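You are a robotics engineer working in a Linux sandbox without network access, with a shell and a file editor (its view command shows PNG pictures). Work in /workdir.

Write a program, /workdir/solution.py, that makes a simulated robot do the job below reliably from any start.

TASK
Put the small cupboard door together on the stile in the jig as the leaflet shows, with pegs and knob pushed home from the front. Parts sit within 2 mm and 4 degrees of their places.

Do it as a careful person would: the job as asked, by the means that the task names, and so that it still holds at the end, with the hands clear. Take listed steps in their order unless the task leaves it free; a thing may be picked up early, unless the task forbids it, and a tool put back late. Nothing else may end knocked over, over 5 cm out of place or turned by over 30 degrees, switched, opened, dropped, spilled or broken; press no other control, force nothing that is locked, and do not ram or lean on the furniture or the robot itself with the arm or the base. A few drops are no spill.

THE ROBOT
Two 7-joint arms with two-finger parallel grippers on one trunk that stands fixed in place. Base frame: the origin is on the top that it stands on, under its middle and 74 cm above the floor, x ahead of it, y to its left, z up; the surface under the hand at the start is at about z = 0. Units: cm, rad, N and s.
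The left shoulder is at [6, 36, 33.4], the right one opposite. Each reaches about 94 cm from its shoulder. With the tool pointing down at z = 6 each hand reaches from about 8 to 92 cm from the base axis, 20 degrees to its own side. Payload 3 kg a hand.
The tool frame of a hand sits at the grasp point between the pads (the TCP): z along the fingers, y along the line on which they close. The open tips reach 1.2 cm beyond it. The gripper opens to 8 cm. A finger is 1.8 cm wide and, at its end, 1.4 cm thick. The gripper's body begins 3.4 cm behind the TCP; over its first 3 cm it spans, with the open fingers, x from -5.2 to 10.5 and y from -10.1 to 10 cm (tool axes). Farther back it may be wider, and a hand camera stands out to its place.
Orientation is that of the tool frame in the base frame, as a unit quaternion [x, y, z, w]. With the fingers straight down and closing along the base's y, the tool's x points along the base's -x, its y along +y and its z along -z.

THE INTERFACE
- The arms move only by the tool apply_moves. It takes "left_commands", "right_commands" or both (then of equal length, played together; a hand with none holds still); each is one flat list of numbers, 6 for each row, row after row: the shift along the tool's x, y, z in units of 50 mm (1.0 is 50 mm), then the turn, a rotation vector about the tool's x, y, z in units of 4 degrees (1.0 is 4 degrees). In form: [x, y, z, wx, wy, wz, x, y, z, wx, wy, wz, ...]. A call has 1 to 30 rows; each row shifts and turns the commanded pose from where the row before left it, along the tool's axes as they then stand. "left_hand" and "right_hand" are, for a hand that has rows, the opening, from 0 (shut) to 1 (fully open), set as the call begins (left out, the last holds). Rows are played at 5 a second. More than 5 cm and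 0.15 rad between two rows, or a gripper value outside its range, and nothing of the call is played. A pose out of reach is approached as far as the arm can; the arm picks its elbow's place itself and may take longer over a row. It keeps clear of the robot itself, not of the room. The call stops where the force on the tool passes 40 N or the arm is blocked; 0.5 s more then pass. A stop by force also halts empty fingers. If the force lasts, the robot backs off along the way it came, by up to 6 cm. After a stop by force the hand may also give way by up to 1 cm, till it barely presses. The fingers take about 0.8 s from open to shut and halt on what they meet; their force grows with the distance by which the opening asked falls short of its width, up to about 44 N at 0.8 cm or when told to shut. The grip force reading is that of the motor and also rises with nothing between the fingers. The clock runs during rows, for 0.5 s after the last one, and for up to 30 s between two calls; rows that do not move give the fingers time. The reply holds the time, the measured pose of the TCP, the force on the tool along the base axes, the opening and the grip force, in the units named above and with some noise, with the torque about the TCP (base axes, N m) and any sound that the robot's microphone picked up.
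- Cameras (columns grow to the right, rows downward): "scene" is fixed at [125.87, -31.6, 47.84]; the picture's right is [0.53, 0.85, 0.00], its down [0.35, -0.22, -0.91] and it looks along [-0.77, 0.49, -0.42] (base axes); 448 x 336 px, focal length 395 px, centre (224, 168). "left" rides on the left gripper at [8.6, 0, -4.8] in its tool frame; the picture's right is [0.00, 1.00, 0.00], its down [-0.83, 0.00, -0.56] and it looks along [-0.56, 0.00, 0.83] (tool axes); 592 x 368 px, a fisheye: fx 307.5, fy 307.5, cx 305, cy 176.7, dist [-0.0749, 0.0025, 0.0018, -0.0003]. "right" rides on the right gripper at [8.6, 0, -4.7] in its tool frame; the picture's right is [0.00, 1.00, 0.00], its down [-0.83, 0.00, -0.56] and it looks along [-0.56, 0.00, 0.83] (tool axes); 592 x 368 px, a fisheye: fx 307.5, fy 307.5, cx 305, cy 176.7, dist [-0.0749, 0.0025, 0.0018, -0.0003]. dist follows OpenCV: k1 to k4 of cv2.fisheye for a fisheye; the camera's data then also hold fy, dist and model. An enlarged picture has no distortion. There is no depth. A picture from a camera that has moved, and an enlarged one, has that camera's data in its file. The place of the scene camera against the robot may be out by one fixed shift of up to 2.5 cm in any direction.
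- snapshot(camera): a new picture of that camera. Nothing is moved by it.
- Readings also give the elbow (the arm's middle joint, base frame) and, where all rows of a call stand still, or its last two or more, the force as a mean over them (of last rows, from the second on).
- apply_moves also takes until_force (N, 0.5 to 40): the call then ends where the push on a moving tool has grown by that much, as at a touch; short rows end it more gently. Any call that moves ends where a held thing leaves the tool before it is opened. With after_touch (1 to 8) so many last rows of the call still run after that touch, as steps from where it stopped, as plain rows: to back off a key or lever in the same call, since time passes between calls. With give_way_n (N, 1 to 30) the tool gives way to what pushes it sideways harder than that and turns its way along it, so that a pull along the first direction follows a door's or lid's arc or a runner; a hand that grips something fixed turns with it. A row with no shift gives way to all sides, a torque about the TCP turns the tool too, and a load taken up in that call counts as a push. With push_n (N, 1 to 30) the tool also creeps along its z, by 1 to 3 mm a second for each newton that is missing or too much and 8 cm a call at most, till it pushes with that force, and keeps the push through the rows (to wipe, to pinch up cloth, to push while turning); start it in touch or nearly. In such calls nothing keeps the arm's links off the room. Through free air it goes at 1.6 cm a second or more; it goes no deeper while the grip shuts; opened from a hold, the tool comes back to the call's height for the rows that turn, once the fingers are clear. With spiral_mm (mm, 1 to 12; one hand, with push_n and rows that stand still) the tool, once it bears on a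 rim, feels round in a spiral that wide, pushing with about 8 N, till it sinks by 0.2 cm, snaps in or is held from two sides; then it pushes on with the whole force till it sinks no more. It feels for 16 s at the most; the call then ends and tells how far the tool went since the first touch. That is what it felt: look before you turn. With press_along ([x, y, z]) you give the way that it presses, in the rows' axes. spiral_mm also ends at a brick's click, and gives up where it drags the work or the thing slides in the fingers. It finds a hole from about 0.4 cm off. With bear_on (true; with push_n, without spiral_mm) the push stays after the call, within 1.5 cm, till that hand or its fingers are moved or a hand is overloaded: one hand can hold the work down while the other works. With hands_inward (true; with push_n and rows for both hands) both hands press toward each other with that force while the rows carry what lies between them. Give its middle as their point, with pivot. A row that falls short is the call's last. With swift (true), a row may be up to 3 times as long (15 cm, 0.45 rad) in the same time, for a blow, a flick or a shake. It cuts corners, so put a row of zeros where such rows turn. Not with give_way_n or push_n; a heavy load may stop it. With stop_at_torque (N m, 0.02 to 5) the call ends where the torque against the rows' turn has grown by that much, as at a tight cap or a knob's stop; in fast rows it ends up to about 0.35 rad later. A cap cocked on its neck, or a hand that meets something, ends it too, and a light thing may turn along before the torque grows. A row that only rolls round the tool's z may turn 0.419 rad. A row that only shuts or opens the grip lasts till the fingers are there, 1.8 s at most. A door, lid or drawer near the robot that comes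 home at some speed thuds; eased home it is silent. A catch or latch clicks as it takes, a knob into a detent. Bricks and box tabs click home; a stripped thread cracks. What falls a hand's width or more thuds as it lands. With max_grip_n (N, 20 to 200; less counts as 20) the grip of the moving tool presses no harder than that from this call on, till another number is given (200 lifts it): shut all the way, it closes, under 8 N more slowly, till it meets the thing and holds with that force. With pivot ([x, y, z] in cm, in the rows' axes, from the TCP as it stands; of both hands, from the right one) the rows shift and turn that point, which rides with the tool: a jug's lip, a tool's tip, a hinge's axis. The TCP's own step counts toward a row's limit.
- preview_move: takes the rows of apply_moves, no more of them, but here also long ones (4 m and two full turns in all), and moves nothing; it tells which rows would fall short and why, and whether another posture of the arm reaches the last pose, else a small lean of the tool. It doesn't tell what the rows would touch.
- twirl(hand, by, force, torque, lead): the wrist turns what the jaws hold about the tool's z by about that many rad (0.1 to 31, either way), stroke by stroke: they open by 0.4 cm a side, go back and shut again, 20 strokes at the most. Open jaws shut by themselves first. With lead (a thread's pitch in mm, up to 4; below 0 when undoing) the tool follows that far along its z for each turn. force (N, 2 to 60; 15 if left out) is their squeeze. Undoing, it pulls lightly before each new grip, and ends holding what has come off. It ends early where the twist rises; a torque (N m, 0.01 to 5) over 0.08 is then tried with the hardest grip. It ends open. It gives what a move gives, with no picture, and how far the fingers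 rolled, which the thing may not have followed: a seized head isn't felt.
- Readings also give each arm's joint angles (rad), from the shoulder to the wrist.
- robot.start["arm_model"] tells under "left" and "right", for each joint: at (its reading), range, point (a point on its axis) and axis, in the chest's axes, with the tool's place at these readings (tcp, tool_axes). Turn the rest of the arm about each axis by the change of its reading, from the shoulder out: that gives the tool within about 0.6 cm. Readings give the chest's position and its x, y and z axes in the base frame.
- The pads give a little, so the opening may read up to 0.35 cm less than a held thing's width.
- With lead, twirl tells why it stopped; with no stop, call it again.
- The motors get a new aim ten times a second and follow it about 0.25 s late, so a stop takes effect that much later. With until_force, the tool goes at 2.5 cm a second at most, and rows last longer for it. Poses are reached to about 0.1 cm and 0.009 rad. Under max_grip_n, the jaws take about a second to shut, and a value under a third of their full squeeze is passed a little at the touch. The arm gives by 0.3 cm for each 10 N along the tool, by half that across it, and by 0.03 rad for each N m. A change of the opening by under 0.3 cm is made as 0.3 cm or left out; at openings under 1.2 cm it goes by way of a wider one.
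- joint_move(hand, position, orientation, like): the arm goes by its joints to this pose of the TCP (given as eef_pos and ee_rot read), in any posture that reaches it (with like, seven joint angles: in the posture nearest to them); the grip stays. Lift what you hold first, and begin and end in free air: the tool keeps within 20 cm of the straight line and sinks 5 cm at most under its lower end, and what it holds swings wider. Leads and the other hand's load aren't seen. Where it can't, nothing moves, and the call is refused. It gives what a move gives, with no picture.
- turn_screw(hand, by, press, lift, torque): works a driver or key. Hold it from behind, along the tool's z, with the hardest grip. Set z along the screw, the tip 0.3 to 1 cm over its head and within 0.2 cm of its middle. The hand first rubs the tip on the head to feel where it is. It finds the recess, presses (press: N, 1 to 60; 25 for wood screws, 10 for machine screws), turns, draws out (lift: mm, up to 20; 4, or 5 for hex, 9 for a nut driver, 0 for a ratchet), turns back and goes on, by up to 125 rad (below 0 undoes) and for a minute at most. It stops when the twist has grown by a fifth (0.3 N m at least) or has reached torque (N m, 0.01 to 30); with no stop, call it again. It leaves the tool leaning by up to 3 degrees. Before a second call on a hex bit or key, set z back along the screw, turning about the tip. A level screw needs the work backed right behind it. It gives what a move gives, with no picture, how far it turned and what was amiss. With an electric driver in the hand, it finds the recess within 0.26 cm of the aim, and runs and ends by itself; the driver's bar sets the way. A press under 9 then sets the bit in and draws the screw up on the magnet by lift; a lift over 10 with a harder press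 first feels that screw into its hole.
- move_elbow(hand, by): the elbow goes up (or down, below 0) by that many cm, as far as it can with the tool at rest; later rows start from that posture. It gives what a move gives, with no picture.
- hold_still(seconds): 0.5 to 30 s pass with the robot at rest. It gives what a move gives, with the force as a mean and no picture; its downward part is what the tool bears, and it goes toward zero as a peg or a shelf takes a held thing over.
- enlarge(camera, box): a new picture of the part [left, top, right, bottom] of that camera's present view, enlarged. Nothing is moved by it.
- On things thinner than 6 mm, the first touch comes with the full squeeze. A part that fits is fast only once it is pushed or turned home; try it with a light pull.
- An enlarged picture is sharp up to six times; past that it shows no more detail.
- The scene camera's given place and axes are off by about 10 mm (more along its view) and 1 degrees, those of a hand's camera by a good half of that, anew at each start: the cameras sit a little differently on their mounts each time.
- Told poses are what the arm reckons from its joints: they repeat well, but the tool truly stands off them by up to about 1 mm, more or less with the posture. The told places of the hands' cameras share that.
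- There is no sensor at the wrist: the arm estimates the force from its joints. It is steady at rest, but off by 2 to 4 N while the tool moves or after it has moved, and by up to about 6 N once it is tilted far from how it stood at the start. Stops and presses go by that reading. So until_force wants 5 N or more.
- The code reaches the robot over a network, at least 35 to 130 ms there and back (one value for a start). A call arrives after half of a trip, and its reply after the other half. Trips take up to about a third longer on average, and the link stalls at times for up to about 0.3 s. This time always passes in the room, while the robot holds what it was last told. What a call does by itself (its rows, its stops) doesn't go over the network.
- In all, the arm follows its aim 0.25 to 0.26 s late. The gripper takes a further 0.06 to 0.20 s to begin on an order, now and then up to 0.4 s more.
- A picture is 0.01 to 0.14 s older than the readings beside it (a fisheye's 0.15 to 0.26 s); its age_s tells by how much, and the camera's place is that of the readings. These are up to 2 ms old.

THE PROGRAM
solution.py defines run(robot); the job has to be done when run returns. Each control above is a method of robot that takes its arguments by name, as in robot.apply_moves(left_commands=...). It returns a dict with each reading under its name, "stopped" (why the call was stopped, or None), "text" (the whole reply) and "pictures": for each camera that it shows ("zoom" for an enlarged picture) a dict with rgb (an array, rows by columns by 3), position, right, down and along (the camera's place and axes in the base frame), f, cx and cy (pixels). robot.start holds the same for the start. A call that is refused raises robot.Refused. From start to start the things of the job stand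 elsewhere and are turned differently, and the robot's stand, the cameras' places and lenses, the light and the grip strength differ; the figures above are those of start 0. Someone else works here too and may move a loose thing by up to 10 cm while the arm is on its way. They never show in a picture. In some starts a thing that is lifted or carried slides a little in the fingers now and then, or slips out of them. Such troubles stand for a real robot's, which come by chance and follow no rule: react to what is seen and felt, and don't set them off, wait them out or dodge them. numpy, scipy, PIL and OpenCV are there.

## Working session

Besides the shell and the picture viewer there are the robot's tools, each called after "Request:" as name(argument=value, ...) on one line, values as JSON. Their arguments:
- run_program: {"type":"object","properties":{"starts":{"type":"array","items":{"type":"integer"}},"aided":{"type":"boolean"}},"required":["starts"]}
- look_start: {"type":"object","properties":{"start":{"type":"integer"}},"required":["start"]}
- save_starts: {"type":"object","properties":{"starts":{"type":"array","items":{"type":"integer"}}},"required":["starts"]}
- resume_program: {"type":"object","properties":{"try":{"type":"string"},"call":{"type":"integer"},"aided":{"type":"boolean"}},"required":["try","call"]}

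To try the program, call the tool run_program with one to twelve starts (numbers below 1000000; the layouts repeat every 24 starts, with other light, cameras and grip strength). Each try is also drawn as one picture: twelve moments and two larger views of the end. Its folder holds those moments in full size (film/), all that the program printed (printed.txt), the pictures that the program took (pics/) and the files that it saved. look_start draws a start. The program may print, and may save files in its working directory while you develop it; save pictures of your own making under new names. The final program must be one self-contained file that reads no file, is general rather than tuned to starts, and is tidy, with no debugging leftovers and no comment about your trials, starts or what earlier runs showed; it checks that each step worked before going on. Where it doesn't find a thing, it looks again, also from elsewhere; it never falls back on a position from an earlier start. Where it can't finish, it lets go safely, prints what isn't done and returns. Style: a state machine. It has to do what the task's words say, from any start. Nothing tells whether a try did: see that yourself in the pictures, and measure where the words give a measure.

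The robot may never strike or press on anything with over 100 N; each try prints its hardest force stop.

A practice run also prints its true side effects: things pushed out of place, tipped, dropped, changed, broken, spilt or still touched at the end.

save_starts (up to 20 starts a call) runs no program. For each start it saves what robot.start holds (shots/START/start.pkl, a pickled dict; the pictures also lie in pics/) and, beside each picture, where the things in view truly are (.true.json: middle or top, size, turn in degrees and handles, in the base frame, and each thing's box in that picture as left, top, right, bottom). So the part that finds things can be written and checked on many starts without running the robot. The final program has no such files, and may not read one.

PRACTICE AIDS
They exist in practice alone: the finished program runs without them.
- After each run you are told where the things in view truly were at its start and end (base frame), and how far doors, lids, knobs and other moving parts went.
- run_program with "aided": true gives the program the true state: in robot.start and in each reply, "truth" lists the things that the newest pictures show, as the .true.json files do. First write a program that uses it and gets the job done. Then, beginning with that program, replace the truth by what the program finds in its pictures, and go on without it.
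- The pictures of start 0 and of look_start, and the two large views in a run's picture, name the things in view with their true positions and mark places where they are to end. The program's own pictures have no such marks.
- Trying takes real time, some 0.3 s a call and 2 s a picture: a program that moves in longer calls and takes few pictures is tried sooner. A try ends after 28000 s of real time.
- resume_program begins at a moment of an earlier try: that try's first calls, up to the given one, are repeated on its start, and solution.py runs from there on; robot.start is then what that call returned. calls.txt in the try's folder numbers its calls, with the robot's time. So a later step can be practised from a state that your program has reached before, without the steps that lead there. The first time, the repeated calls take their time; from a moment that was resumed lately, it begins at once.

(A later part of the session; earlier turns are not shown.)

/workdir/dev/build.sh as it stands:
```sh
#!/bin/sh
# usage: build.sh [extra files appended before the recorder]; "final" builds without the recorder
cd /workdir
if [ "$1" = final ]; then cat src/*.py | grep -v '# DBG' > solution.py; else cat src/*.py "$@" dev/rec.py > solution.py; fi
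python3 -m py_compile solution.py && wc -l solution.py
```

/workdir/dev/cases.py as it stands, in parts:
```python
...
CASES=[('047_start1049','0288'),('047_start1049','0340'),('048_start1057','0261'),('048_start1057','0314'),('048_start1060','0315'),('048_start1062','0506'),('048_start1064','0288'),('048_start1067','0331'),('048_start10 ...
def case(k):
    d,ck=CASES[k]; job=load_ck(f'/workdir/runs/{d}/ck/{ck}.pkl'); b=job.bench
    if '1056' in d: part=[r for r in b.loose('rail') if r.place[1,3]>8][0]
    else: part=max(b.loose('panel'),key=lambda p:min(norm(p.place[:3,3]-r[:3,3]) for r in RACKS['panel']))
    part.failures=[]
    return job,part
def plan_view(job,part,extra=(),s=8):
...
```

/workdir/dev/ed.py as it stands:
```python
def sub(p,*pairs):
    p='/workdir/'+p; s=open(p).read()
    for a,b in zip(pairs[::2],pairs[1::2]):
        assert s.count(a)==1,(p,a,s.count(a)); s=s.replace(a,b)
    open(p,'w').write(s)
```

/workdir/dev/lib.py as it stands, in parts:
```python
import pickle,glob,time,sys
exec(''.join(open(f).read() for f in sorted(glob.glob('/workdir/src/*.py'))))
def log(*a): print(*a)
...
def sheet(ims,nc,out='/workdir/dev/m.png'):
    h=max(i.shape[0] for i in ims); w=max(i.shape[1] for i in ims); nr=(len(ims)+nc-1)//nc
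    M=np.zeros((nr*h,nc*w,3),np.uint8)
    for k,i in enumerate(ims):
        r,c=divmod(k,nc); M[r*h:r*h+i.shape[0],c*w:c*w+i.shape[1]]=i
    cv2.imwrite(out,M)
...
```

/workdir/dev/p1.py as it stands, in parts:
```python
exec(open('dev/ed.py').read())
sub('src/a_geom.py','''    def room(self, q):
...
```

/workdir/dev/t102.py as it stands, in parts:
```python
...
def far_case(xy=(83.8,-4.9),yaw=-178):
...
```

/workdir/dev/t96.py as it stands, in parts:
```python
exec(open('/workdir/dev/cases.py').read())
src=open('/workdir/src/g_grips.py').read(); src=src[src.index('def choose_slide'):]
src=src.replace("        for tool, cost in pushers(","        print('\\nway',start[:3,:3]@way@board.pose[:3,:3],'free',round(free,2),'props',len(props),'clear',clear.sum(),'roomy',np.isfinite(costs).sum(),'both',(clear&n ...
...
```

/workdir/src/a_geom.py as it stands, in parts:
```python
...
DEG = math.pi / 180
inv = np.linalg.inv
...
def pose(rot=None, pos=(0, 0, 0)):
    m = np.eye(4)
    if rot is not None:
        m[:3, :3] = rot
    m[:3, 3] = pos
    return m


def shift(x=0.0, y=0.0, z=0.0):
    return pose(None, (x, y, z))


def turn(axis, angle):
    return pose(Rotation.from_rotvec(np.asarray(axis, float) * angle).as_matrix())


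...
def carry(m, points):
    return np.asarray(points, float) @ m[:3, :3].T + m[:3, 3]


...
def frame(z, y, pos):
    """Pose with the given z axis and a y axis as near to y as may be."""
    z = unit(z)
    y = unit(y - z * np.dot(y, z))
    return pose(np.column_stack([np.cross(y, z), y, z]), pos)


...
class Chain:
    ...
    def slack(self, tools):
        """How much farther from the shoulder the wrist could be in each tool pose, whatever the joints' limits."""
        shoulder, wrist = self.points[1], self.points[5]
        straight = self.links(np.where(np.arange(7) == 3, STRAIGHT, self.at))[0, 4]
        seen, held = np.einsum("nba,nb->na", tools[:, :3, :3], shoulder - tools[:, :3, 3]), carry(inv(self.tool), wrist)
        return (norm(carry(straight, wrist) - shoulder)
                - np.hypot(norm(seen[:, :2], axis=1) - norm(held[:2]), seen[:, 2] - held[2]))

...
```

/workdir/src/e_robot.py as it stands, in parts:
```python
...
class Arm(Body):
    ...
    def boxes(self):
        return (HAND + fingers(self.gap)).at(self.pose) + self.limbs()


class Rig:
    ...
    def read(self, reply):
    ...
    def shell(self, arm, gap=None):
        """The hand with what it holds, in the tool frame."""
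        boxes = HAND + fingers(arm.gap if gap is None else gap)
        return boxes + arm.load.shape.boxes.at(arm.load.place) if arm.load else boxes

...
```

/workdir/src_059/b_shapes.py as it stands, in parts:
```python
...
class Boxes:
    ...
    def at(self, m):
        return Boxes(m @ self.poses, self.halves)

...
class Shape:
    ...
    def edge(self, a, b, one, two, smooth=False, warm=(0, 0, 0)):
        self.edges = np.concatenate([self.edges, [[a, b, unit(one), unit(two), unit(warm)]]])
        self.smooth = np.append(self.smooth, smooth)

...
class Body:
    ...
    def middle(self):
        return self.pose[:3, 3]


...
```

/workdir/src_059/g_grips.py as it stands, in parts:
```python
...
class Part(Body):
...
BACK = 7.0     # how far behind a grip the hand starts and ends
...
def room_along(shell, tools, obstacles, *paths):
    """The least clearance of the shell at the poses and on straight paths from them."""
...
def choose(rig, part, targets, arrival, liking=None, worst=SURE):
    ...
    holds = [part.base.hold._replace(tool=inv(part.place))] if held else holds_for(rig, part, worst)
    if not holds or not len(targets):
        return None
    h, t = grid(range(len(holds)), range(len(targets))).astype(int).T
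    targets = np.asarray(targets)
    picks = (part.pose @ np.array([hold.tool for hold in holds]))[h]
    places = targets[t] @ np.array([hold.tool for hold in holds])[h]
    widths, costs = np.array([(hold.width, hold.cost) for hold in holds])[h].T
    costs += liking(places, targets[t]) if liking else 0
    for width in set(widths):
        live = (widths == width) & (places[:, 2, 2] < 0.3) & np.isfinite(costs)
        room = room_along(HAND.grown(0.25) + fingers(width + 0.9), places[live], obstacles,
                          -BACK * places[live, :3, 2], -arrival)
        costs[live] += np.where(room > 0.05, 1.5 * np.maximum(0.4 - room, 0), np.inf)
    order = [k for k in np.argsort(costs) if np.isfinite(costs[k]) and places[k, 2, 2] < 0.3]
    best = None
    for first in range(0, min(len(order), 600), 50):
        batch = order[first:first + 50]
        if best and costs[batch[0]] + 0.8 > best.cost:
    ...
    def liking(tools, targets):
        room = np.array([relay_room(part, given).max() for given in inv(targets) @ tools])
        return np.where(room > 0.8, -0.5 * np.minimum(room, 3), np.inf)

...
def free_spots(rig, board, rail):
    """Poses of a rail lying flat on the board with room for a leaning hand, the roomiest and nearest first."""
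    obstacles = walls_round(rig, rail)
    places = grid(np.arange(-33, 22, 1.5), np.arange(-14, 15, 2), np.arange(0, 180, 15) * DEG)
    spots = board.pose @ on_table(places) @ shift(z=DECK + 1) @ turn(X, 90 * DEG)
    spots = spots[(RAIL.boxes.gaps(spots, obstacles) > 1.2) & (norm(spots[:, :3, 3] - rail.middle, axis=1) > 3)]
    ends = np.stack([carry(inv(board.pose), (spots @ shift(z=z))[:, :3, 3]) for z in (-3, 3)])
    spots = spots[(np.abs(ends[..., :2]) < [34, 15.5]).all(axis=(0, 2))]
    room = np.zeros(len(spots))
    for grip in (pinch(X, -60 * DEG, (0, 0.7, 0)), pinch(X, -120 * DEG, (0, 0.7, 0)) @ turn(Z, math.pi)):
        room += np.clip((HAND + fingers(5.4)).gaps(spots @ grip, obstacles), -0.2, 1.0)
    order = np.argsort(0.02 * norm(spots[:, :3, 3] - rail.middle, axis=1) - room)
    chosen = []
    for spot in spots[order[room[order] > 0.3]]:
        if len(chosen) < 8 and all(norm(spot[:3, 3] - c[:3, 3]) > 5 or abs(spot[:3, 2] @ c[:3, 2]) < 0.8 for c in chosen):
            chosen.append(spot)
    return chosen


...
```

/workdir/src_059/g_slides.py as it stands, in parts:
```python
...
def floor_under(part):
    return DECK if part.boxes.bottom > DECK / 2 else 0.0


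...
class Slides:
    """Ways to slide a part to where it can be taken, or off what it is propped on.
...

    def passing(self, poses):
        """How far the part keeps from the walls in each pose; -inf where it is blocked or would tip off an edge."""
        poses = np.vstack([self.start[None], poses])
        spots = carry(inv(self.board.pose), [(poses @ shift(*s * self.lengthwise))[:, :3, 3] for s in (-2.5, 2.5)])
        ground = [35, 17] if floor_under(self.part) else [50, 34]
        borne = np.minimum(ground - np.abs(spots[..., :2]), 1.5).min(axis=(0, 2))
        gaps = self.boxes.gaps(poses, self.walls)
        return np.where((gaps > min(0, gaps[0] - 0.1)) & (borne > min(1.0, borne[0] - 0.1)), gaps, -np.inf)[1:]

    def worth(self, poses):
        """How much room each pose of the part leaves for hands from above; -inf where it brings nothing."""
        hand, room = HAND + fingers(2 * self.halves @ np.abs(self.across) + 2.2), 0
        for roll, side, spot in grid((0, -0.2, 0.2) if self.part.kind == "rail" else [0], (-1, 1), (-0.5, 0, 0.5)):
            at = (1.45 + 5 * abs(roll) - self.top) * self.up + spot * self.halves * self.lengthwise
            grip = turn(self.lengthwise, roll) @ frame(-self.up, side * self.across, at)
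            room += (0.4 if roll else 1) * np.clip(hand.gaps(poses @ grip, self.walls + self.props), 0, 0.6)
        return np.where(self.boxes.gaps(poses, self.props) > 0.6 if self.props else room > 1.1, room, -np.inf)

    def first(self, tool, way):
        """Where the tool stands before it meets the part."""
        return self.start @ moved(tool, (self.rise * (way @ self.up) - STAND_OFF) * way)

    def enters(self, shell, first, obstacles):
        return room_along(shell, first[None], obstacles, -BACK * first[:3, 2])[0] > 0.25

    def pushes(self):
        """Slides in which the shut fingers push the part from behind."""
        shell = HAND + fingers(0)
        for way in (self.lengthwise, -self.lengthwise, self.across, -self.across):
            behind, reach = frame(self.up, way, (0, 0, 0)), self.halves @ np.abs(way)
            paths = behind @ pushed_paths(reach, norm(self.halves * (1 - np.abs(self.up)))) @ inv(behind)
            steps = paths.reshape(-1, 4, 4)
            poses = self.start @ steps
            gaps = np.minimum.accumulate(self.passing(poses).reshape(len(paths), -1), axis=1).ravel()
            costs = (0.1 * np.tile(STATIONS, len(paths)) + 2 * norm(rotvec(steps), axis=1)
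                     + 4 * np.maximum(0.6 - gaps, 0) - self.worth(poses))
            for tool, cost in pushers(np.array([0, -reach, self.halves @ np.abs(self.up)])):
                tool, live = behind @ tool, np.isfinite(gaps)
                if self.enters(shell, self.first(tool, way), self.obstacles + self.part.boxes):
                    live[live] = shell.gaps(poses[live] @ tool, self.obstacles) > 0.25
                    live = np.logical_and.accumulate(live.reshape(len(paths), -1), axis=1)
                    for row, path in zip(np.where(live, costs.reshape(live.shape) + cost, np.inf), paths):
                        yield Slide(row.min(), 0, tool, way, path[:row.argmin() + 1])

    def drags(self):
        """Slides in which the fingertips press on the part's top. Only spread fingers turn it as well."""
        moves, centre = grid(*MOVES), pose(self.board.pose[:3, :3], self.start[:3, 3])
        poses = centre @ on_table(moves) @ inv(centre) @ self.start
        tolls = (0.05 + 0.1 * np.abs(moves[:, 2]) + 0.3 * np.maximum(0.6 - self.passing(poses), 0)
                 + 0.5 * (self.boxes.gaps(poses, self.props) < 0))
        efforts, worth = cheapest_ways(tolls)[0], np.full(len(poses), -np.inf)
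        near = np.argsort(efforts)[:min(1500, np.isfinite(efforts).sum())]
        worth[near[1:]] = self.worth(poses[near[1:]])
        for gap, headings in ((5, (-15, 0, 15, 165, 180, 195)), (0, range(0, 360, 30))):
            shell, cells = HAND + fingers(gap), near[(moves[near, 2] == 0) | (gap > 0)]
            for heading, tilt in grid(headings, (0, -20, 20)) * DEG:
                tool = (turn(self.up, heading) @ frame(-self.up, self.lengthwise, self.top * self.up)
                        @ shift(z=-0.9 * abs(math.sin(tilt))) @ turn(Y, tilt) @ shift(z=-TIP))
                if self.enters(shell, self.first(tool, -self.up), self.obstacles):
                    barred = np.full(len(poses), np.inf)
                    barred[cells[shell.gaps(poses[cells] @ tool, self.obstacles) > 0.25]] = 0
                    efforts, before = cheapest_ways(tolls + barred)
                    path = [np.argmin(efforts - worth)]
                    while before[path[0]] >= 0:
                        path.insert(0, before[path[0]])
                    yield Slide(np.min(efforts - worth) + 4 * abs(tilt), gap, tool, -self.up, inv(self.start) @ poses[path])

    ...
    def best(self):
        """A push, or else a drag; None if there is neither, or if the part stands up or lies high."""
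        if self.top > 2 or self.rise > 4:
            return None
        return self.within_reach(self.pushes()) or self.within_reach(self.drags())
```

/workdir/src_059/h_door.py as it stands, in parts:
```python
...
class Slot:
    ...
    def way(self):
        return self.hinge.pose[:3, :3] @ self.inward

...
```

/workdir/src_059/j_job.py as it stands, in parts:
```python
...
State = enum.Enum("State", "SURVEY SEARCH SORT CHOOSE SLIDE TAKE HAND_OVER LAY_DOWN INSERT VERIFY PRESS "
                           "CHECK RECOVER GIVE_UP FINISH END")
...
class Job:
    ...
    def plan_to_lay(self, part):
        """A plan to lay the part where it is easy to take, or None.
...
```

```bash
cd /workdir; export OMP_NUM_THREADS=1; cat > dev/p2.py <<'E'
exec(open('dev/ed.py').read())
sub('src/g_grips.py','''    costs += liking(places, targets[t]) if liking else 0
''','''    costs += liking(places, targets[t]) if liking else 0
    costs[np.minimum(rig.slack(places), held or rig.slack(picks)) < -0.1] = np.inf
''')
sub('src/g_slides.py','''        """How much room each pose of the part leaves for hands from above; -inf where it brings nothing."""
''','''        """How much room each pose of the part leaves for hands that reach it from above; -inf where it brings nothing."""
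''')
sub('src/g_slides.py','''            grip = turn(self.lengthwise, roll) @ frame(-self.up, side * self.across, at)
            room += (0.4 if roll else 1) * np.clip(hand.gaps(poses @ grip, self.walls + self.props), 0, 0.6)
''','''            grips = poses @ turn(self.lengthwise, roll) @ frame(-self.up, side * self.across, at)
            gaps = np.minimum(hand.gaps(grips, self.walls + self.props), self.rig.slack(grips) / 6)
            room += (0.4 if roll else 1) * np.clip(gaps, 0, 0.6)
''')
sub('src/g_slides.py','''        return room_along(shell, first[None], obstacles, -BACK * first[:3, 2])[0] > 0.25
''','''        return (self.rig.slack(first[None])[0] > 0.3
                and room_along(shell, first[None], obstacles, -BACK * first[:3, 2])[0] > 0.25)
''')
sub('src/g_slides.py','''                    live[live] = shell.gaps(poses[live] @ tool, self.obstacles) > 0.25
''','''                    live[live] = self.admits(shell, poses[live] @ tool)
''')
sub('src/g_slides.py','''                    barred[cells[shell.gaps(poses[cells] @ tool, self.obstacles) > 0.25]] = 0
''','''                    barred[cells[self.admits(shell, poses[cells] @ tool)]] = 0
''')
sub('src/g_slides.py','''    def pushes(self):
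''','''    def admits(self, shell, tools):
        return (self.rig.slack(tools) > 0.3) & (shell.gaps(tools, self.obstacles) > 0.25)

    def pushes(self):
''')
E
python3 dev/p2.py; cat > dev/t105.py <<'E'
exec(open('/workdir/dev/t102.py').read().split("if __name__")[0])
from multiprocessing import Pool
def one(a):
    xy,yaw=a
    job,part=far_case(xy,yaw); rig,b=job.rig,job.bench
    t=time.time(); lay=job.plan_to_lay(part); t1=time.time()
    out=[f'{xy} {yaw} lay {lay and (round(lay.cost,1),lay.arm.name,lay.hold.width,lay.hold.sure,(inv(part.pose)@part.pose@lay.hold.tool)[:3,3].round(1),lay.target[:3,3].round(1))} {t1-t:.0f}s']
    s=Slides(rig,b.board,part); d=s.best()
    out.append(f'slide {d and (round(d.cost,1),d.gap,d.way@s.up,d.arm.name,(s.start@d.tool)[:3,2],(s.start@d.path[-1])[:3,3],len(d.path))} {time.time()-t1:.0f}s')
    ex=[(part.shape.boxes.at(s.start@m),(0,160,0)) for m in d.path] if d else []
    return '\n'.join(out),plan_view(job,part,ex,7)
if __name__=='__main__':
    ims=[]
    with Pool(3) as p:
        for r,im in p.map(one,[((83.5,-5.2),-178),((83.8,-4.9),-202),((84.0,-5.2),-178),((83.8,-4.9),-190),((83.3,-5.4),-175),((84.2,-4.6),-181)]): print(r); ims.append(im)
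    sheet(ims,2)
E
time timeout 300 python3 dev/t105.py
```

```text
(83.5, -5.2) -178 lay (np.float64(4.5), 'right', 3.2, False, array([-0. ,  1.1, -3.8]), array([ 82.4, -11. ,   2.3])) 4s
slide (np.float64(-3.1), 5, np.float64(-1.0), 'right', array([ 0.33 , -0.075, -0.941]), array([ 76.424, -19.34 ,   2.336]), 17) 20s
(83.8, -4.9) -202 lay (np.float64(1.4), 'right', 3.2, True, array([-0. ,  0.7, -0. ]), array([ 82.4, -11. ,   2.3])) 5s
slide (np.float64(-3.1), 5, np.float64(-1.0), 'right', array([ 0.314, -0.127, -0.941]), array([ 75.84 , -18.155,   2.341]), 17) 19s
(84.0, -5.2) -178 lay (np.float64(5.1), 'right', 3.2, False, array([-0. ,  1.1, -3.8]), array([ 82.4, -11. ,   2.3])) 4s
slide (np.float64(-3.2), 5, np.float64(-1.0), 'right', array([ 0.33 , -0.075, -0.941]), array([ 76.04 , -18.455,   2.34 ]), 16) 19s
(83.8, -4.9) -190 lay (np.float64(1.8), 'right', 3.2, True, array([-0. ,  0.7, -3.8]), array([ 82.4, -11. ,   2.3])) 5s
slide (np.float64(-2.8), 5, np.float64(-1.0), 'right', array([ 0.307, -0.143, -0.941]), array([ 76.725, -17.272,   2.341]), 16) 19s
(83.3, -5.4) -175 lay (np.float64(4.5), 'right', 3.2, False, array([ 0. ,  1.1, -2. ]), array([ 82.4, -11. ,   2.3])) 4s
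slide (np.float64(-2.9), 5, np.float64(-1.0), 'right', array([ 0.334, -0.058, -0.941]), array([ 75.34 , -18.655,   2.341]), 19) 19s
(84.2, -4.6) -181 lay (np.float64(7.1), 'right', 2.0, False, array([ 0. ,  0.9, -6. ]), array([ 82.4, -11. ,   2.3])) 5s
slide (np.float64(-2.9), 5, np.float64(-1.0), 'right', array([ 0.326, -0.093, -0.941]), array([ 76.24 , -17.855,   2.341]), 18) 20s
real	0m50.323s
user	1m35.897s
sys	0m0.924s
```

View /workdir/dev/m.png

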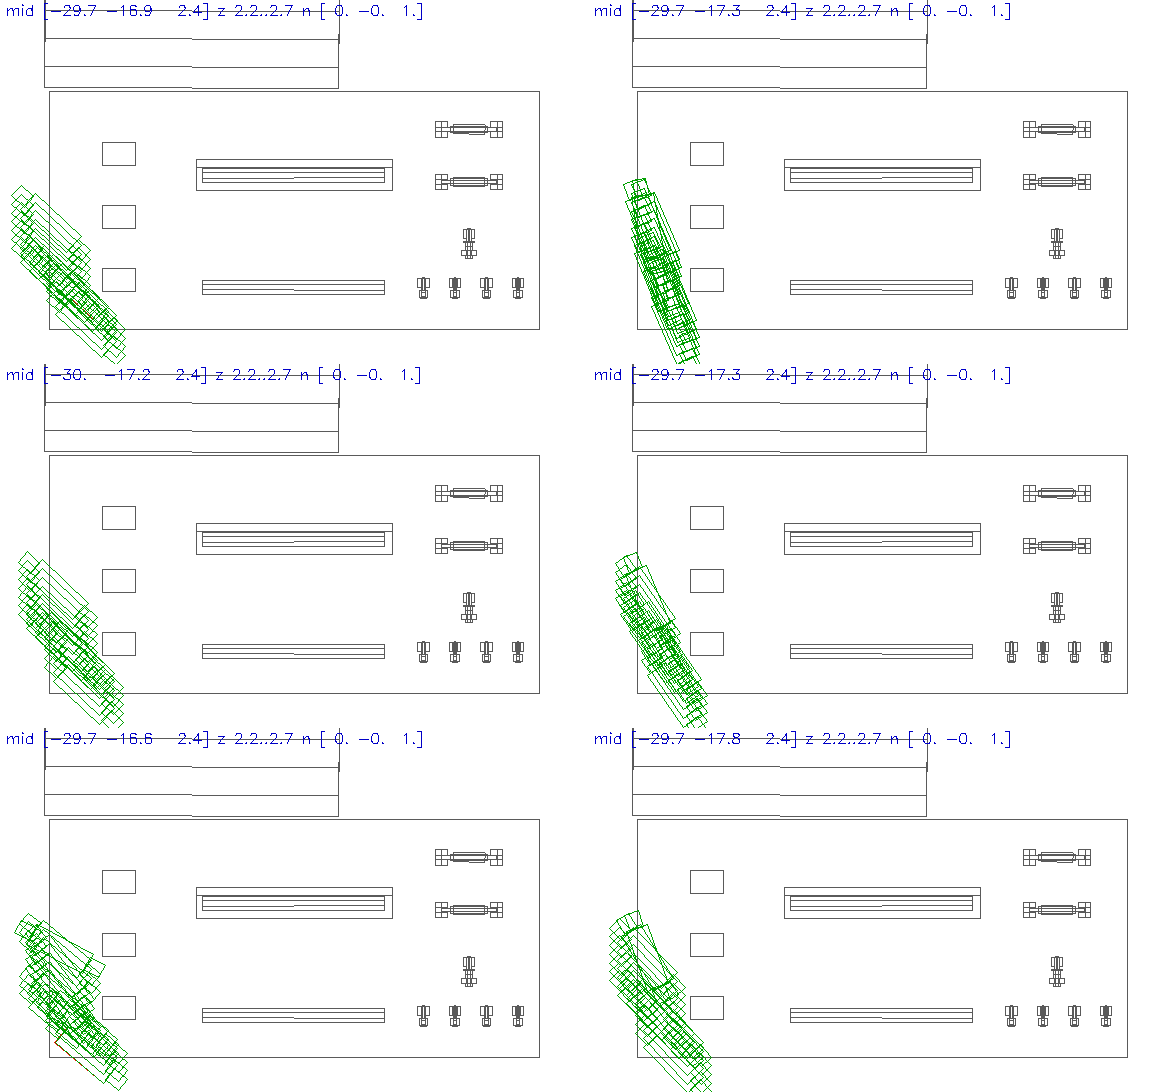

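```bash
cd /workdir; export OMP_NUM_THREADS=1; cat > dev/p3.py <<'E'
exec(open('dev/ed.py').read())
sub('src/g_slides.py','''    def passing(self, poses):
        """How far the part keeps from the walls in each pose; -inf where it is blocked or would tip off an edge."""
        poses = np.vstack([self.start[None], poses])
        spots = carry(inv(self.board.pose), [(poses @ shift(*s * self.lengthwise))[:, :3, 3] for s in (-2.5, 2.5)])
        ground = [35, 17] if floor_under(self.part) else [50, 34]
        borne = np.minimum(ground - np.abs(spots[..., :2]), 1.5).min(axis=(0, 2))
        gaps = self.boxes.gaps(poses, self.walls)
''','''    def borne(self, poses):
        """How far the middle stretch of the part keeps, in each pose, from the edge of what it lies on."""
        spots = carry(inv(self.board.pose), [(poses @ shift(*s * self.lengthwise))[:, :3, 3] for s in (-2.5, 2.5)])
        ground = [35, 17] if floor_under(self.part) else [50, 34]
        return np.minimum(ground - np.abs(spots[..., :2]), 1.5).min(axis=(0, 2))

    def passing(self, poses):
        """How far the part keeps from the walls in each pose; -inf where it is blocked or would tip off an edge."""
        poses = np.vstack([self.start[None], poses])
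        gaps, borne = self.boxes.gaps(poses, self.walls), self.borne(poses)
''')
sub('src/g_slides.py','''Only spread fingers turn it as well."""
''','''Only spread fingers turn it as well."""
        if self.borne(self.start[None])[0] < -0.5:
            return
''')
sub('src/g_grips.py','''    spots = spots[(np.abs(ends[..., :2]) < [34, 15.5]).all(axis=(0, 2))]
''','''    spots = spots[(np.abs(ends[..., :2]) < [34, 15.5]).all(axis=(0, 2)) & (rig.slack(spots @ turn(X, 90 * DEG)) > 5)]
''')
E
python3 dev/p3.py; python3 - <<'E'
exec(open('/workdir/dev/lib.py').read())
print((turn(X,90*DEG)@turn(X,90*DEG))[:3,2])
E
cat > dev/stop3.py <<'E'


import time as _t
_T0=[]
def _limited(f):
    def g(self):
        _T0.append(_t.time())
        rails=[s for s in self.bench.slots if s.kind=="rail"]
        return State.END if _t.time()-_T0[0]>600 or (rails and all(s.done for s in rails)) else f(self)
    return g
for _n in ("choose","recover","search","survey"): setattr(Job,_n,_limited(getattr(Job,_n)))
E
time timeout 300 python3 dev/t105.py; dev/build.sh dev/stop3.py
```

```text
[ 0. -0. -1.]
(83.5, -5.2) -178 lay (np.float64(4.7), 'right', 3.2, False, array([-0. ,  1.1, -3.8]), array([ 76.7, -16.7,   2.3])) 4s
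slide None 10s
(83.8, -4.9) -202 lay (np.float64(1.4), 'right', 3.2, True, array([-0. ,  0.7, -0. ]), array([ 76.7, -16.7,   2.3])) 4s
slide None 9s
(84.0, -5.2) -178 lay (np.float64(5.1), 'right', 3.2, False, array([-0. ,  1.1, -3.8]), array([65.1, -5. ,  2.4])) 5s
slide None 10s
(83.8, -4.9) -190 lay (np.float64(1.9), 'right', 3.2, True, array([-0. ,  0.7, -3.8]), array([ 76.7, -16.7,   2.3])) 4s
slide None 8s
(83.3, -5.4) -175 lay (np.float64(4.6), 'right', 3.2, False, array([ 0. ,  1.1, -2. ]), array([ 76.7, -16.7,   2.3])) 4s
slide None 9s
(84.2, -4.6) -181 lay (np.float64(7.2), 'right', 2.0, False, array([ 0. ,  0.9, -6. ]), array([ 76.7, -16.7,   2.3])) 4s
slide None 9s
3100 solution.py
real	0m28.379s
user	0m54.478s
sys	0m0.769s
```

Request:
run_program(starts=[120,0,96])

```text
start 120: the program ran to its end; ended at 403 s after 220 calls; force stops 0; side effects: none; picture: runs/061_start120/film.png
truly, at the start (base frame, cm): knob stile middle [58.3, 11.7, 3.0], turned 135.0 degrees; end rail middle [83.5, -5.2, 2.4], turned -178.0 degrees; middle rail middle [78.7, -0.8, 8.3], turned -57.0 degrees; end rail middle [49.4, -10.2, 2.4], turned -151.0 degrees; cherry door panel middle [30.1, 18.7, 6.5], turned 135.0 degrees; cherry door panel middle [24.8, 13.4, 6.5], turned 135.0 degrees; walnut peg middle [45.4, 24.8, 3.2], turned 135.0 degrees; walnut peg middle [42.2, 28.0, 3.2], turned 135.0 degrees; walnut peg middle [39.0, 31.2, 3.2], turned 135.0 degrees; walnut peg middle [35.8, 34.4, 3.2], turned 135.0 degrees; walnut door knob middle [36.2, 24.9, 3.2], turned 135.0 degrees; hinge stile middle [47.0, 0.3, 6.0], turned 135.0 degrees; door board middle [50.6, 3.9, 3.6], turned 135.0 degrees; cupboard door leaflet middle [27.8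, -17.7, 13.3], turned 127.0 degrees
truly, at the end (base frame, cm): knob stile middle [58.3, 11.7, 3.0], turned 135.0 degrees; end rail middle [54.1, -6.7, 12.1], turned 135.0 degrees; middle rail middle [47.0, 0.3, 12.1], turned -45.0 degrees; end rail middle [39.9, 7.4, 12.1], turned -45.0 degrees; cherry door panel middle [30.1, 18.7, 6.5], turned 135.0 degrees; cherry door panel middle [24.8, 13.4, 6.5], turned 135.0 degrees; walnut peg middle [45.4, 24.9, 3.2], turned 135.0 degrees; walnut peg middle [42.2, 28.0, 3.2], turned 135.0 degrees; walnut peg middle [39.0, 31.2, 3.2], turned 135.0 degrees; walnut peg middle [35.8, 34.4, 3.2], turned 135.0 degrees; walnut door knob middle [36.2, 24.9, 3.2], turned 135.0 degrees; hinge stile middle [47.0, 0.3, 6.0], turned 135.0 degrees; door board middle [50.6, 3.9, 3.6], turned 135.0 degrees; cupboard door leaflet middle [27.8, -17.7, 13.3], turned 127.0 degrees
real 555 cpu 160

start 0: the program ran to its end; ended at 367 s after 201 calls; force stops 0; side effects: none; picture: runs/061_start0/film.png
truly, at the start (base frame, cm): knob stile middle [58.3, 11.7, 3.0], turned 135.0 degrees; end rail middle [83.5, -5.2, 2.4], turned -178.0 degrees; middle rail middle [78.7, -0.8, 8.3], turned -57.0 degrees; end rail middle [49.4, -10.2, 2.4], turned -151.0 degrees; cherry door panel middle [30.1, 18.7, 6.5], turned 135.0 degrees; cherry door panel middle [24.8, 13.4, 6.5], turned 135.0 degrees; walnut peg middle [45.4, 24.8, 3.2], turned 135.0 degrees; walnut peg middle [42.2, 28.0, 3.2], turned 135.0 degrees; walnut peg middle [39.0, 31.2, 3.2], turned 135.0 degrees; walnut peg middle [35.8, 34.4, 3.2], turned 135.0 degrees; walnut door knob middle [36.2, 24.9, 3.2], turned 135.0 degrees; hinge stile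 middle [47.0, 0.3, 6.0], turned 135.0 degrees; door board middle [50.6, 3.9, 3.6], turned 135.0 degrees; cupboard door leaflet middle [27.8, -17.7, 13.3], turned 127.0 degrees
truly, at the end (base frame, cm): knob stile middle [58.3, 11.7, 3.0], turned 135.0 degrees; end rail middle [40.0, 7.4, 12.1], turned -45.0 degrees; middle rail middle [47.1, 0.3, 12.1], turned -45.0 degrees; end rail middle [54.2, -6.8, 12.1], turned 135.0 degrees; cherry door panel middle [30.1, 18.7, 6.5], turned 135.0 degrees; cherry door panel middle [24.8, 13.4, 6.5], turned 135.0 degrees; walnut peg middle [45.4, 24.9, 3.2], turned 135.0 degrees; walnut peg middle [42.2, 28.0, 3.2], turned 135.0 degrees; walnut peg middle [39.0, 31.2, 3.2], turned 135.0 degrees; walnut peg middle [35.8, 34.4, 3.2], turned 135.0 degrees; walnut door knob middle [36.2, 24.9, 3.2], turned 135.0 degrees; hinge stile middle [47.1, 0.3, 6.0], turned 135.0 degrees; door board middle [50.6, 3.9, 3.6], turned 135.0 degrees; cupboard door leaflet middle [27.8, -17.7, 13.3], turned 127.0 degrees
real 474 cpu 112

start 96: the program ran to its end; ended at 512 s after 269 calls; force stops 0; side effects: none; picture: runs/061_start96/film.png
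truly, at the start (base frame, cm): knob stile middle [58.3, 11.7, 3.0], turned 135.0 degrees; end rail middle [83.5, -5.2, 2.4], turned -178.0 degrees; middle rail middle [78.7, -0.8, 8.3], turned -57.0 degrees; end rail middle [49.4, -10.2, 2.4], turned -151.0 degrees; cherry door panel middle [30.1, 18.7, 6.5], turned 135.0 degrees; cherry door panel middle [24.8, 13.4, 6.5], turned 135.0 degrees; walnut peg middle [45.4, 24.8, 3.2], turned 135.0 degrees; walnut peg middle [42.2, 28.0, 3.2], turned 135.0 degrees; walnut peg middle [39.0, 31.2, 3.2], turned 135.0 degrees; walnut peg middle [35.8, 34.4, 3.2], turned 135.0 degrees; walnut door knob middle [36.2, 24.9, 3.2], turned 135.0 degrees; hinge stile middle [47.0, 0.3, 6.0], turned 135.0 degrees; door board middle [50.6, 3.9, 3.6], turned 135.0 degrees
truly, at the end (base frame, cm): knob stile middle [58.3, 11.7, 3.0], turned 135.0 degrees; end rail middle [54.1, -6.7, 12.1], turned 135.0 degrees; middle rail middle [47.0, 0.3, 12.1], turned -45.0 degrees; end rail middle [39.9, 7.4, 12.1], turned -44.0 degrees; cherry door panel middle [30.1, 18.7, 6.5], turned 135.0 degrees; cherry door panel middle [24.8, 13.4, 6.5], turned 135.0 degrees; walnut peg middle [45.4, 24.9, 3.2], turned 135.0 degrees; walnut peg middle [42.2, 28.0, 3.2], turned 135.0 degrees; walnut peg middle [39.0, 31.2, 3.2], turned 135.0 degrees; walnut peg middle [35.8, 34.4, 3.2], turned 135.0 degrees; walnut door knob middle [36.2, 24.9, 3.2], turned 135.0 degrees; hinge stile middle [47.0, 0.3, 6.0], turned 135.0 degrees; door board middle [50.6, 3.9, 3.6], turned 135.0 degrees; cupboard door leaflet middle [27.8, -17.7, 13.3], turned 127.0 degrees
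real 639 cpu 165
```

```bash
cd /workdir; export OMP_NUM_THREADS=1; for s in 120 0 96; do echo "== $s"; grep -E '^(---|!!!)|trouble|Traceback|---' runs/061_start$s/printed.txt | cut -c1-140 | head -20; done
cat > dev/t106.py <<'E'
exec(open('/workdir/dev/cases.py').read())
from multiprocessing import Pool
def one(k):
    job,part=case(k); s=Slides(job.rig,job.bench.board,part); t=time.time(); d=s.best()
    return f'{k} {part.kind} {part.middle.round(1)} borne {s.borne(s.start[None])} slide {d and (round(float(d.cost),1),d.gap,float(d.way@s.up),d.arm.name,(s.start@d.path[-1])[:3,3].round(1).tolist())} {time.time()-t:.0f}s'
if __name__=='__main__':
    with Pool(3) as p:
        for r in p.map(one,range(len(CASES))): print(r)
E
timeout 200 python3 dev/t106.py; diff -r src_059 src | grep -c '^[<>]'
```

```text
== 120
== 0
== 96
0 panel [28.9  4.   5.1] borne [1.5] slide (1.6, 0, -1.0, 'right', [27.2, 2.2, 2.2]) 13s
1 panel [27.4  2.7  2.3] borne [1.5] slide (-0.0, 0, -1.0, 'right', [29.2, -0.9, 2.2]) 6s
2 panel [29.8  4.6  5.5] borne [1.5] slide None 0s
3 panel [29.4  2.9  4.9] borne [1.5] slide (3.5, 0, -1.0, 'right', [26.7, 2.1, 2.1]) 12s
4 panel [39.3 16.6  2.1] borne [1.5] slide (-1.1, 5, -1.0, 'right', [35.7, 20.1, 2.0]) 8s
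5 panel [25.4 16.7  6. ] borne [1.5] slide None 0s
6 panel [28.9 13.4  3.2] borne [1.5] slide (2.3, 0, 0.0, 'right', [33.0, 11.5, 2.1]) 7s
7 panel [39.1 32.2  3.6] borne [1.5] slide (4.6, 0, -1.0, 'left', [46.2, 35.8, 2.0]) 15s
8 panel [39.1 32.2  3.6] borne [1.5] slide (4.6, 0, -1.0, 'left', [46.1, 35.8, 2.0]) 22s
9 rail [ 49.4 -10.2   2.5] borne [1.5] slide (-0.5, 5, -1.0, 'right', [54.7, -13.8, 2.4]) 26s
10 rail [ 49.5 -10.2   2.4] borne [1.5] slide None 19s
50
```

```bash
cd /workdir; export OMP_NUM_THREADS=1; for s in 120 0 96; do echo "== $s $(wc -l < runs/061_start$s/printed.txt)"; grep -aE -- '--- |!!!' runs/061_start$s/printed.txt | cut -c1-140 | head -20;  done; head -5 runs/061_start96/printed.txt; ls runs/061_start96
sed 's#/workdir/src/#/workdir/src_059/#' dev/lib.py > dev/lib059.py; sed 's#dev/lib.py#dev/lib059.py#' dev/cases.py > dev/cases059.py; sed -e 's#dev/cases.py#dev/cases059.py#' -e 's#borne {s.borne(s.start\[None\])} ##' -e 's#range(len(CASES))#[10,9,2,5,0,4]#' dev/t106.py > dev/t107.py; timeout 100 python3 dev/t107.py
```

```text
== 120 1
== 0 1
== 96 1
real 639 cpu 165
calls.txt
ck
film
film.png
k
log.txt
pics
printed.txt
rec.pkl
solution.py
10 rail [ 49.5 -10.2   2.4] slide None 22s
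9 rail [ 49.4 -10.2   2.5] slide (-0.5, 5, -1.0, 'right', [54.7, -13.8, 2.4]) 25s
2 panel [29.8  4.6  5.5] slide None 0s
5 panel [25.4 16.7  6. ] slide None 0s
0 panel [28.9  4.   5.1] slide (1.6, 0, -1.0, 'right', [27.2, 2.2, 2.2]) 12s
4 panel [39.3 16.6  2.1] slide (-1.1, 5, -1.0, 'right', [35.7, 20.1, 2.0]) 8s
```

```bash
cd /workdir; for s in 120 0 96; do echo "== $s"; grep -aE -- '--- |!!!' runs/061_start$s/log.txt | cut -c1-140 | head -24;  done; dev/build.sh final; diff dev/solution_059.py solution.py; awk 'length>125' solution.py | wc -l; cp solution.py dev/solution_062.py; cp -r src src_062
```

```text
== 120
[0 t0] --- SURVEY
[31 t46] --- SORT
[66 t162] --- LAY_DOWN
[88 t199] --- LAY_DOWN
== 0
[0 t0] --- SURVEY
[31 t48] --- SORT
[68 t164] --- LAY_DOWN
== 96
[0 t0] --- SURVEY
[31 t50] --- SORT
[64 t161] --- LAY_DOWN
[66 t164] !!! trouble in LAY_DOWN the right arm was stopped on its way: stopped (right hand): the held thing left the tool; the commanded po
[66 t164] --- RECOVER
[69 t170] --- SURVEY
[100 t218] --- SORT
[122 t283] --- LAY_DOWN
[143 t319] --- LAY_DOWN
2980 solution.py
101a102,104
> STRAIGHT = 0.6     # the least bend of an elbow that is planned for
> 
> 
161a165,172
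>     def slack(self, tools):
>         """How much farther from the shoulder the wrist could be in each tool pose, whatever the joints' limits."""
>         shoulder, wrist = self.points[1], self.points[5]
>         straight = self.links(np.where(np.arange(7) == 3, STRAIGHT, self.at))[0, 4]
>         seen, held = np.einsum("nba,nb->na", tools[:, :3, :3], shoulder - tools[:, :3, 3]), carry(inv(self.tool), wrist)
>         return (norm(carry(straight, wrist) - shoulder)
>                 - np.hypot(norm(seen[:, :2], axis=1) - norm(held[:2]), seen[:, 2] - held[2]))
> 
866a878,881
>     def slack(self, tools):
>         """How far within the longer reach of the two arms each tool pose lies."""
>         return np.maximum(*(arm.chain.slack(tools) for arm in self.arms))
> 
881c896
<         ok &= (chain.room(q) > 0.12) & (q[:, 3] > 0.6)
---
>         ok &= (chain.room(q) > 0.12) & (q[:, 3] > STRAIGHT)
1562a1578
>     costs[np.minimum(rig.slack(places), held or rig.slack(picks)) < -0.1] = np.inf
1646c1662
<     spots = spots[(np.abs(ends[..., :2]) < [34, 15.5]).all(axis=(0, 2))]
---
>     spots = spots[(np.abs(ends[..., :2]) < [34, 15.5]).all(axis=(0, 2)) & (rig.slack(spots @ turn(X, 90 * DEG)) > 5)]
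1746a1763,1768
>     def borne(self, poses):
>         """How far the middle stretch of the part keeps, in each pose, from the edge of what it lies on."""
>         spots = carry(inv(self.board.pose), [(poses @ shift(*s * self.lengthwise))[:, :3, 3] for s in (-2.5, 2.5)])
>         ground = [35, 17] if floor_under(self.part) else [50, 34]
>         return np.minimum(ground - np.abs(spots[..., :2]), 1.5).min(axis=(0, 2))
> 
1750,1753c1772
<         spots = carry(inv(self.board.pose), [(poses @ shift(*s * self.lengthwise))[:, :3, 3] for s in (-2.5, 2.5)])
<         ground = [35, 17] if floor_under(self.part) else [50, 34]
<         borne = np.minimum(ground - np.abs(spots[..., :2]), 1.5).min(axis=(0, 2))
<         gaps = self.boxes.gaps(poses, self.walls)
---
>         gaps, borne = self.boxes.gaps(poses, self.walls), self.borne(poses)
1757c1776
<         """How much room each pose of the part leaves for hands from above; -inf where it brings nothing."""
---
>         """How much room each pose of the part leaves for hands that reach it from above; -inf where it brings nothing."""
1761,1762c1780,1782
<             grip = turn(self.lengthwise, roll) @ frame(-self.up, side * self.across, at)
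<             room += (0.4 if roll else 1) * np.clip(hand.gaps(poses @ grip, self.walls + self.props), 0, 0.6)
---
>             grips = poses @ turn(self.lengthwise, roll) @ frame(-self.up, side * self.across, at)
>             gaps = np.minimum(hand.gaps(grips, self.walls + self.props), self.rig.slack(grips) / 6)
>             room += (0.4 if roll else 1) * np.clip(gaps, 0, 0.6)
1770c1790,1794
<         return room_along(shell, first[None], obstacles, -BACK * first[:3, 2])[0] > 0.25
---
>         return (self.rig.slack(first[None])[0] > 0.3
>                 and room_along(shell, first[None], obstacles, -BACK * first[:3, 2])[0] > 0.25)
> 
>     def admits(self, shell, tools):
>         return (self.rig.slack(tools) > 0.3) & (shell.gaps(tools, self.obstacles) > 0.25)
1786c1810
<                     live[live] = shell.gaps(poses[live] @ tool, self.obstacles) > 0.25
---
>                     live[live] = self.admits(shell, poses[live] @ tool)
1792a1817,1818
>         if self.borne(self.start[None])[0] < -0.5:
>             return
1807c1833
<                     barred[cells[shell.gaps(poses[cells] @ tool, self.obstacles) > 0.25]] = 0
---
>                     barred[cells[self.admits(shell, poses[cells] @ tool)]] = 0
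0
```

```bash
cd /workdir; export OMP_NUM_THREADS=1; python3 - <<'E'
exec(open('dev/ed.py').read())
sub('src/g_grips.py','''    costs[np.minimum(rig.slack(places), held or rig.slack(picks)) < -0.1] = np.inf
''','''    for tools in [places] if held else [picks, places]:
        costs[rig.slack(tools) < -0.1] = np.inf
''')
E
cat > dev/t108.py <<'E'
exec(open('/workdir/dev/t102.py').read().split("if __name__")[0])
job,part=far_case((83.5,-5.2)); p=job.plan_to_lay(part); print(p.cost,p.target[:3,3])
E
python3 dev/t108.py; dev/build.sh final; cp solution.py dev/solution_062.py; rm -rf src_062; cp -r src src_062; grep -nE 'DBG|log\(|open\(|pickle|truth' solution.py; ls runs | grep -E 'start(12[4-9]|13[0-9]|144)$'
```

```text
4.6501281403404615 [ 76.742 -16.657   2.343]
2981 solution.py
556:        logs = np.log(soft + 12)
1243:    images = [cv2.GaussianBlur(np.log(v.light + 12) + np.minimum(v.warmth, 0.08), (0, 0), v.f / 200) for v in views]
1270:            doubt = np.log(0.2 + 0.8 * cv2.dilate(wood, np.ones((2, 2))))
1970:    profiles = np.log(view.pick(view.light, pixels[2:-2, seen]) + 8)
1973:    return float(np.clip(math.log(step / 0.11) / 0.6, -1, 1))
```

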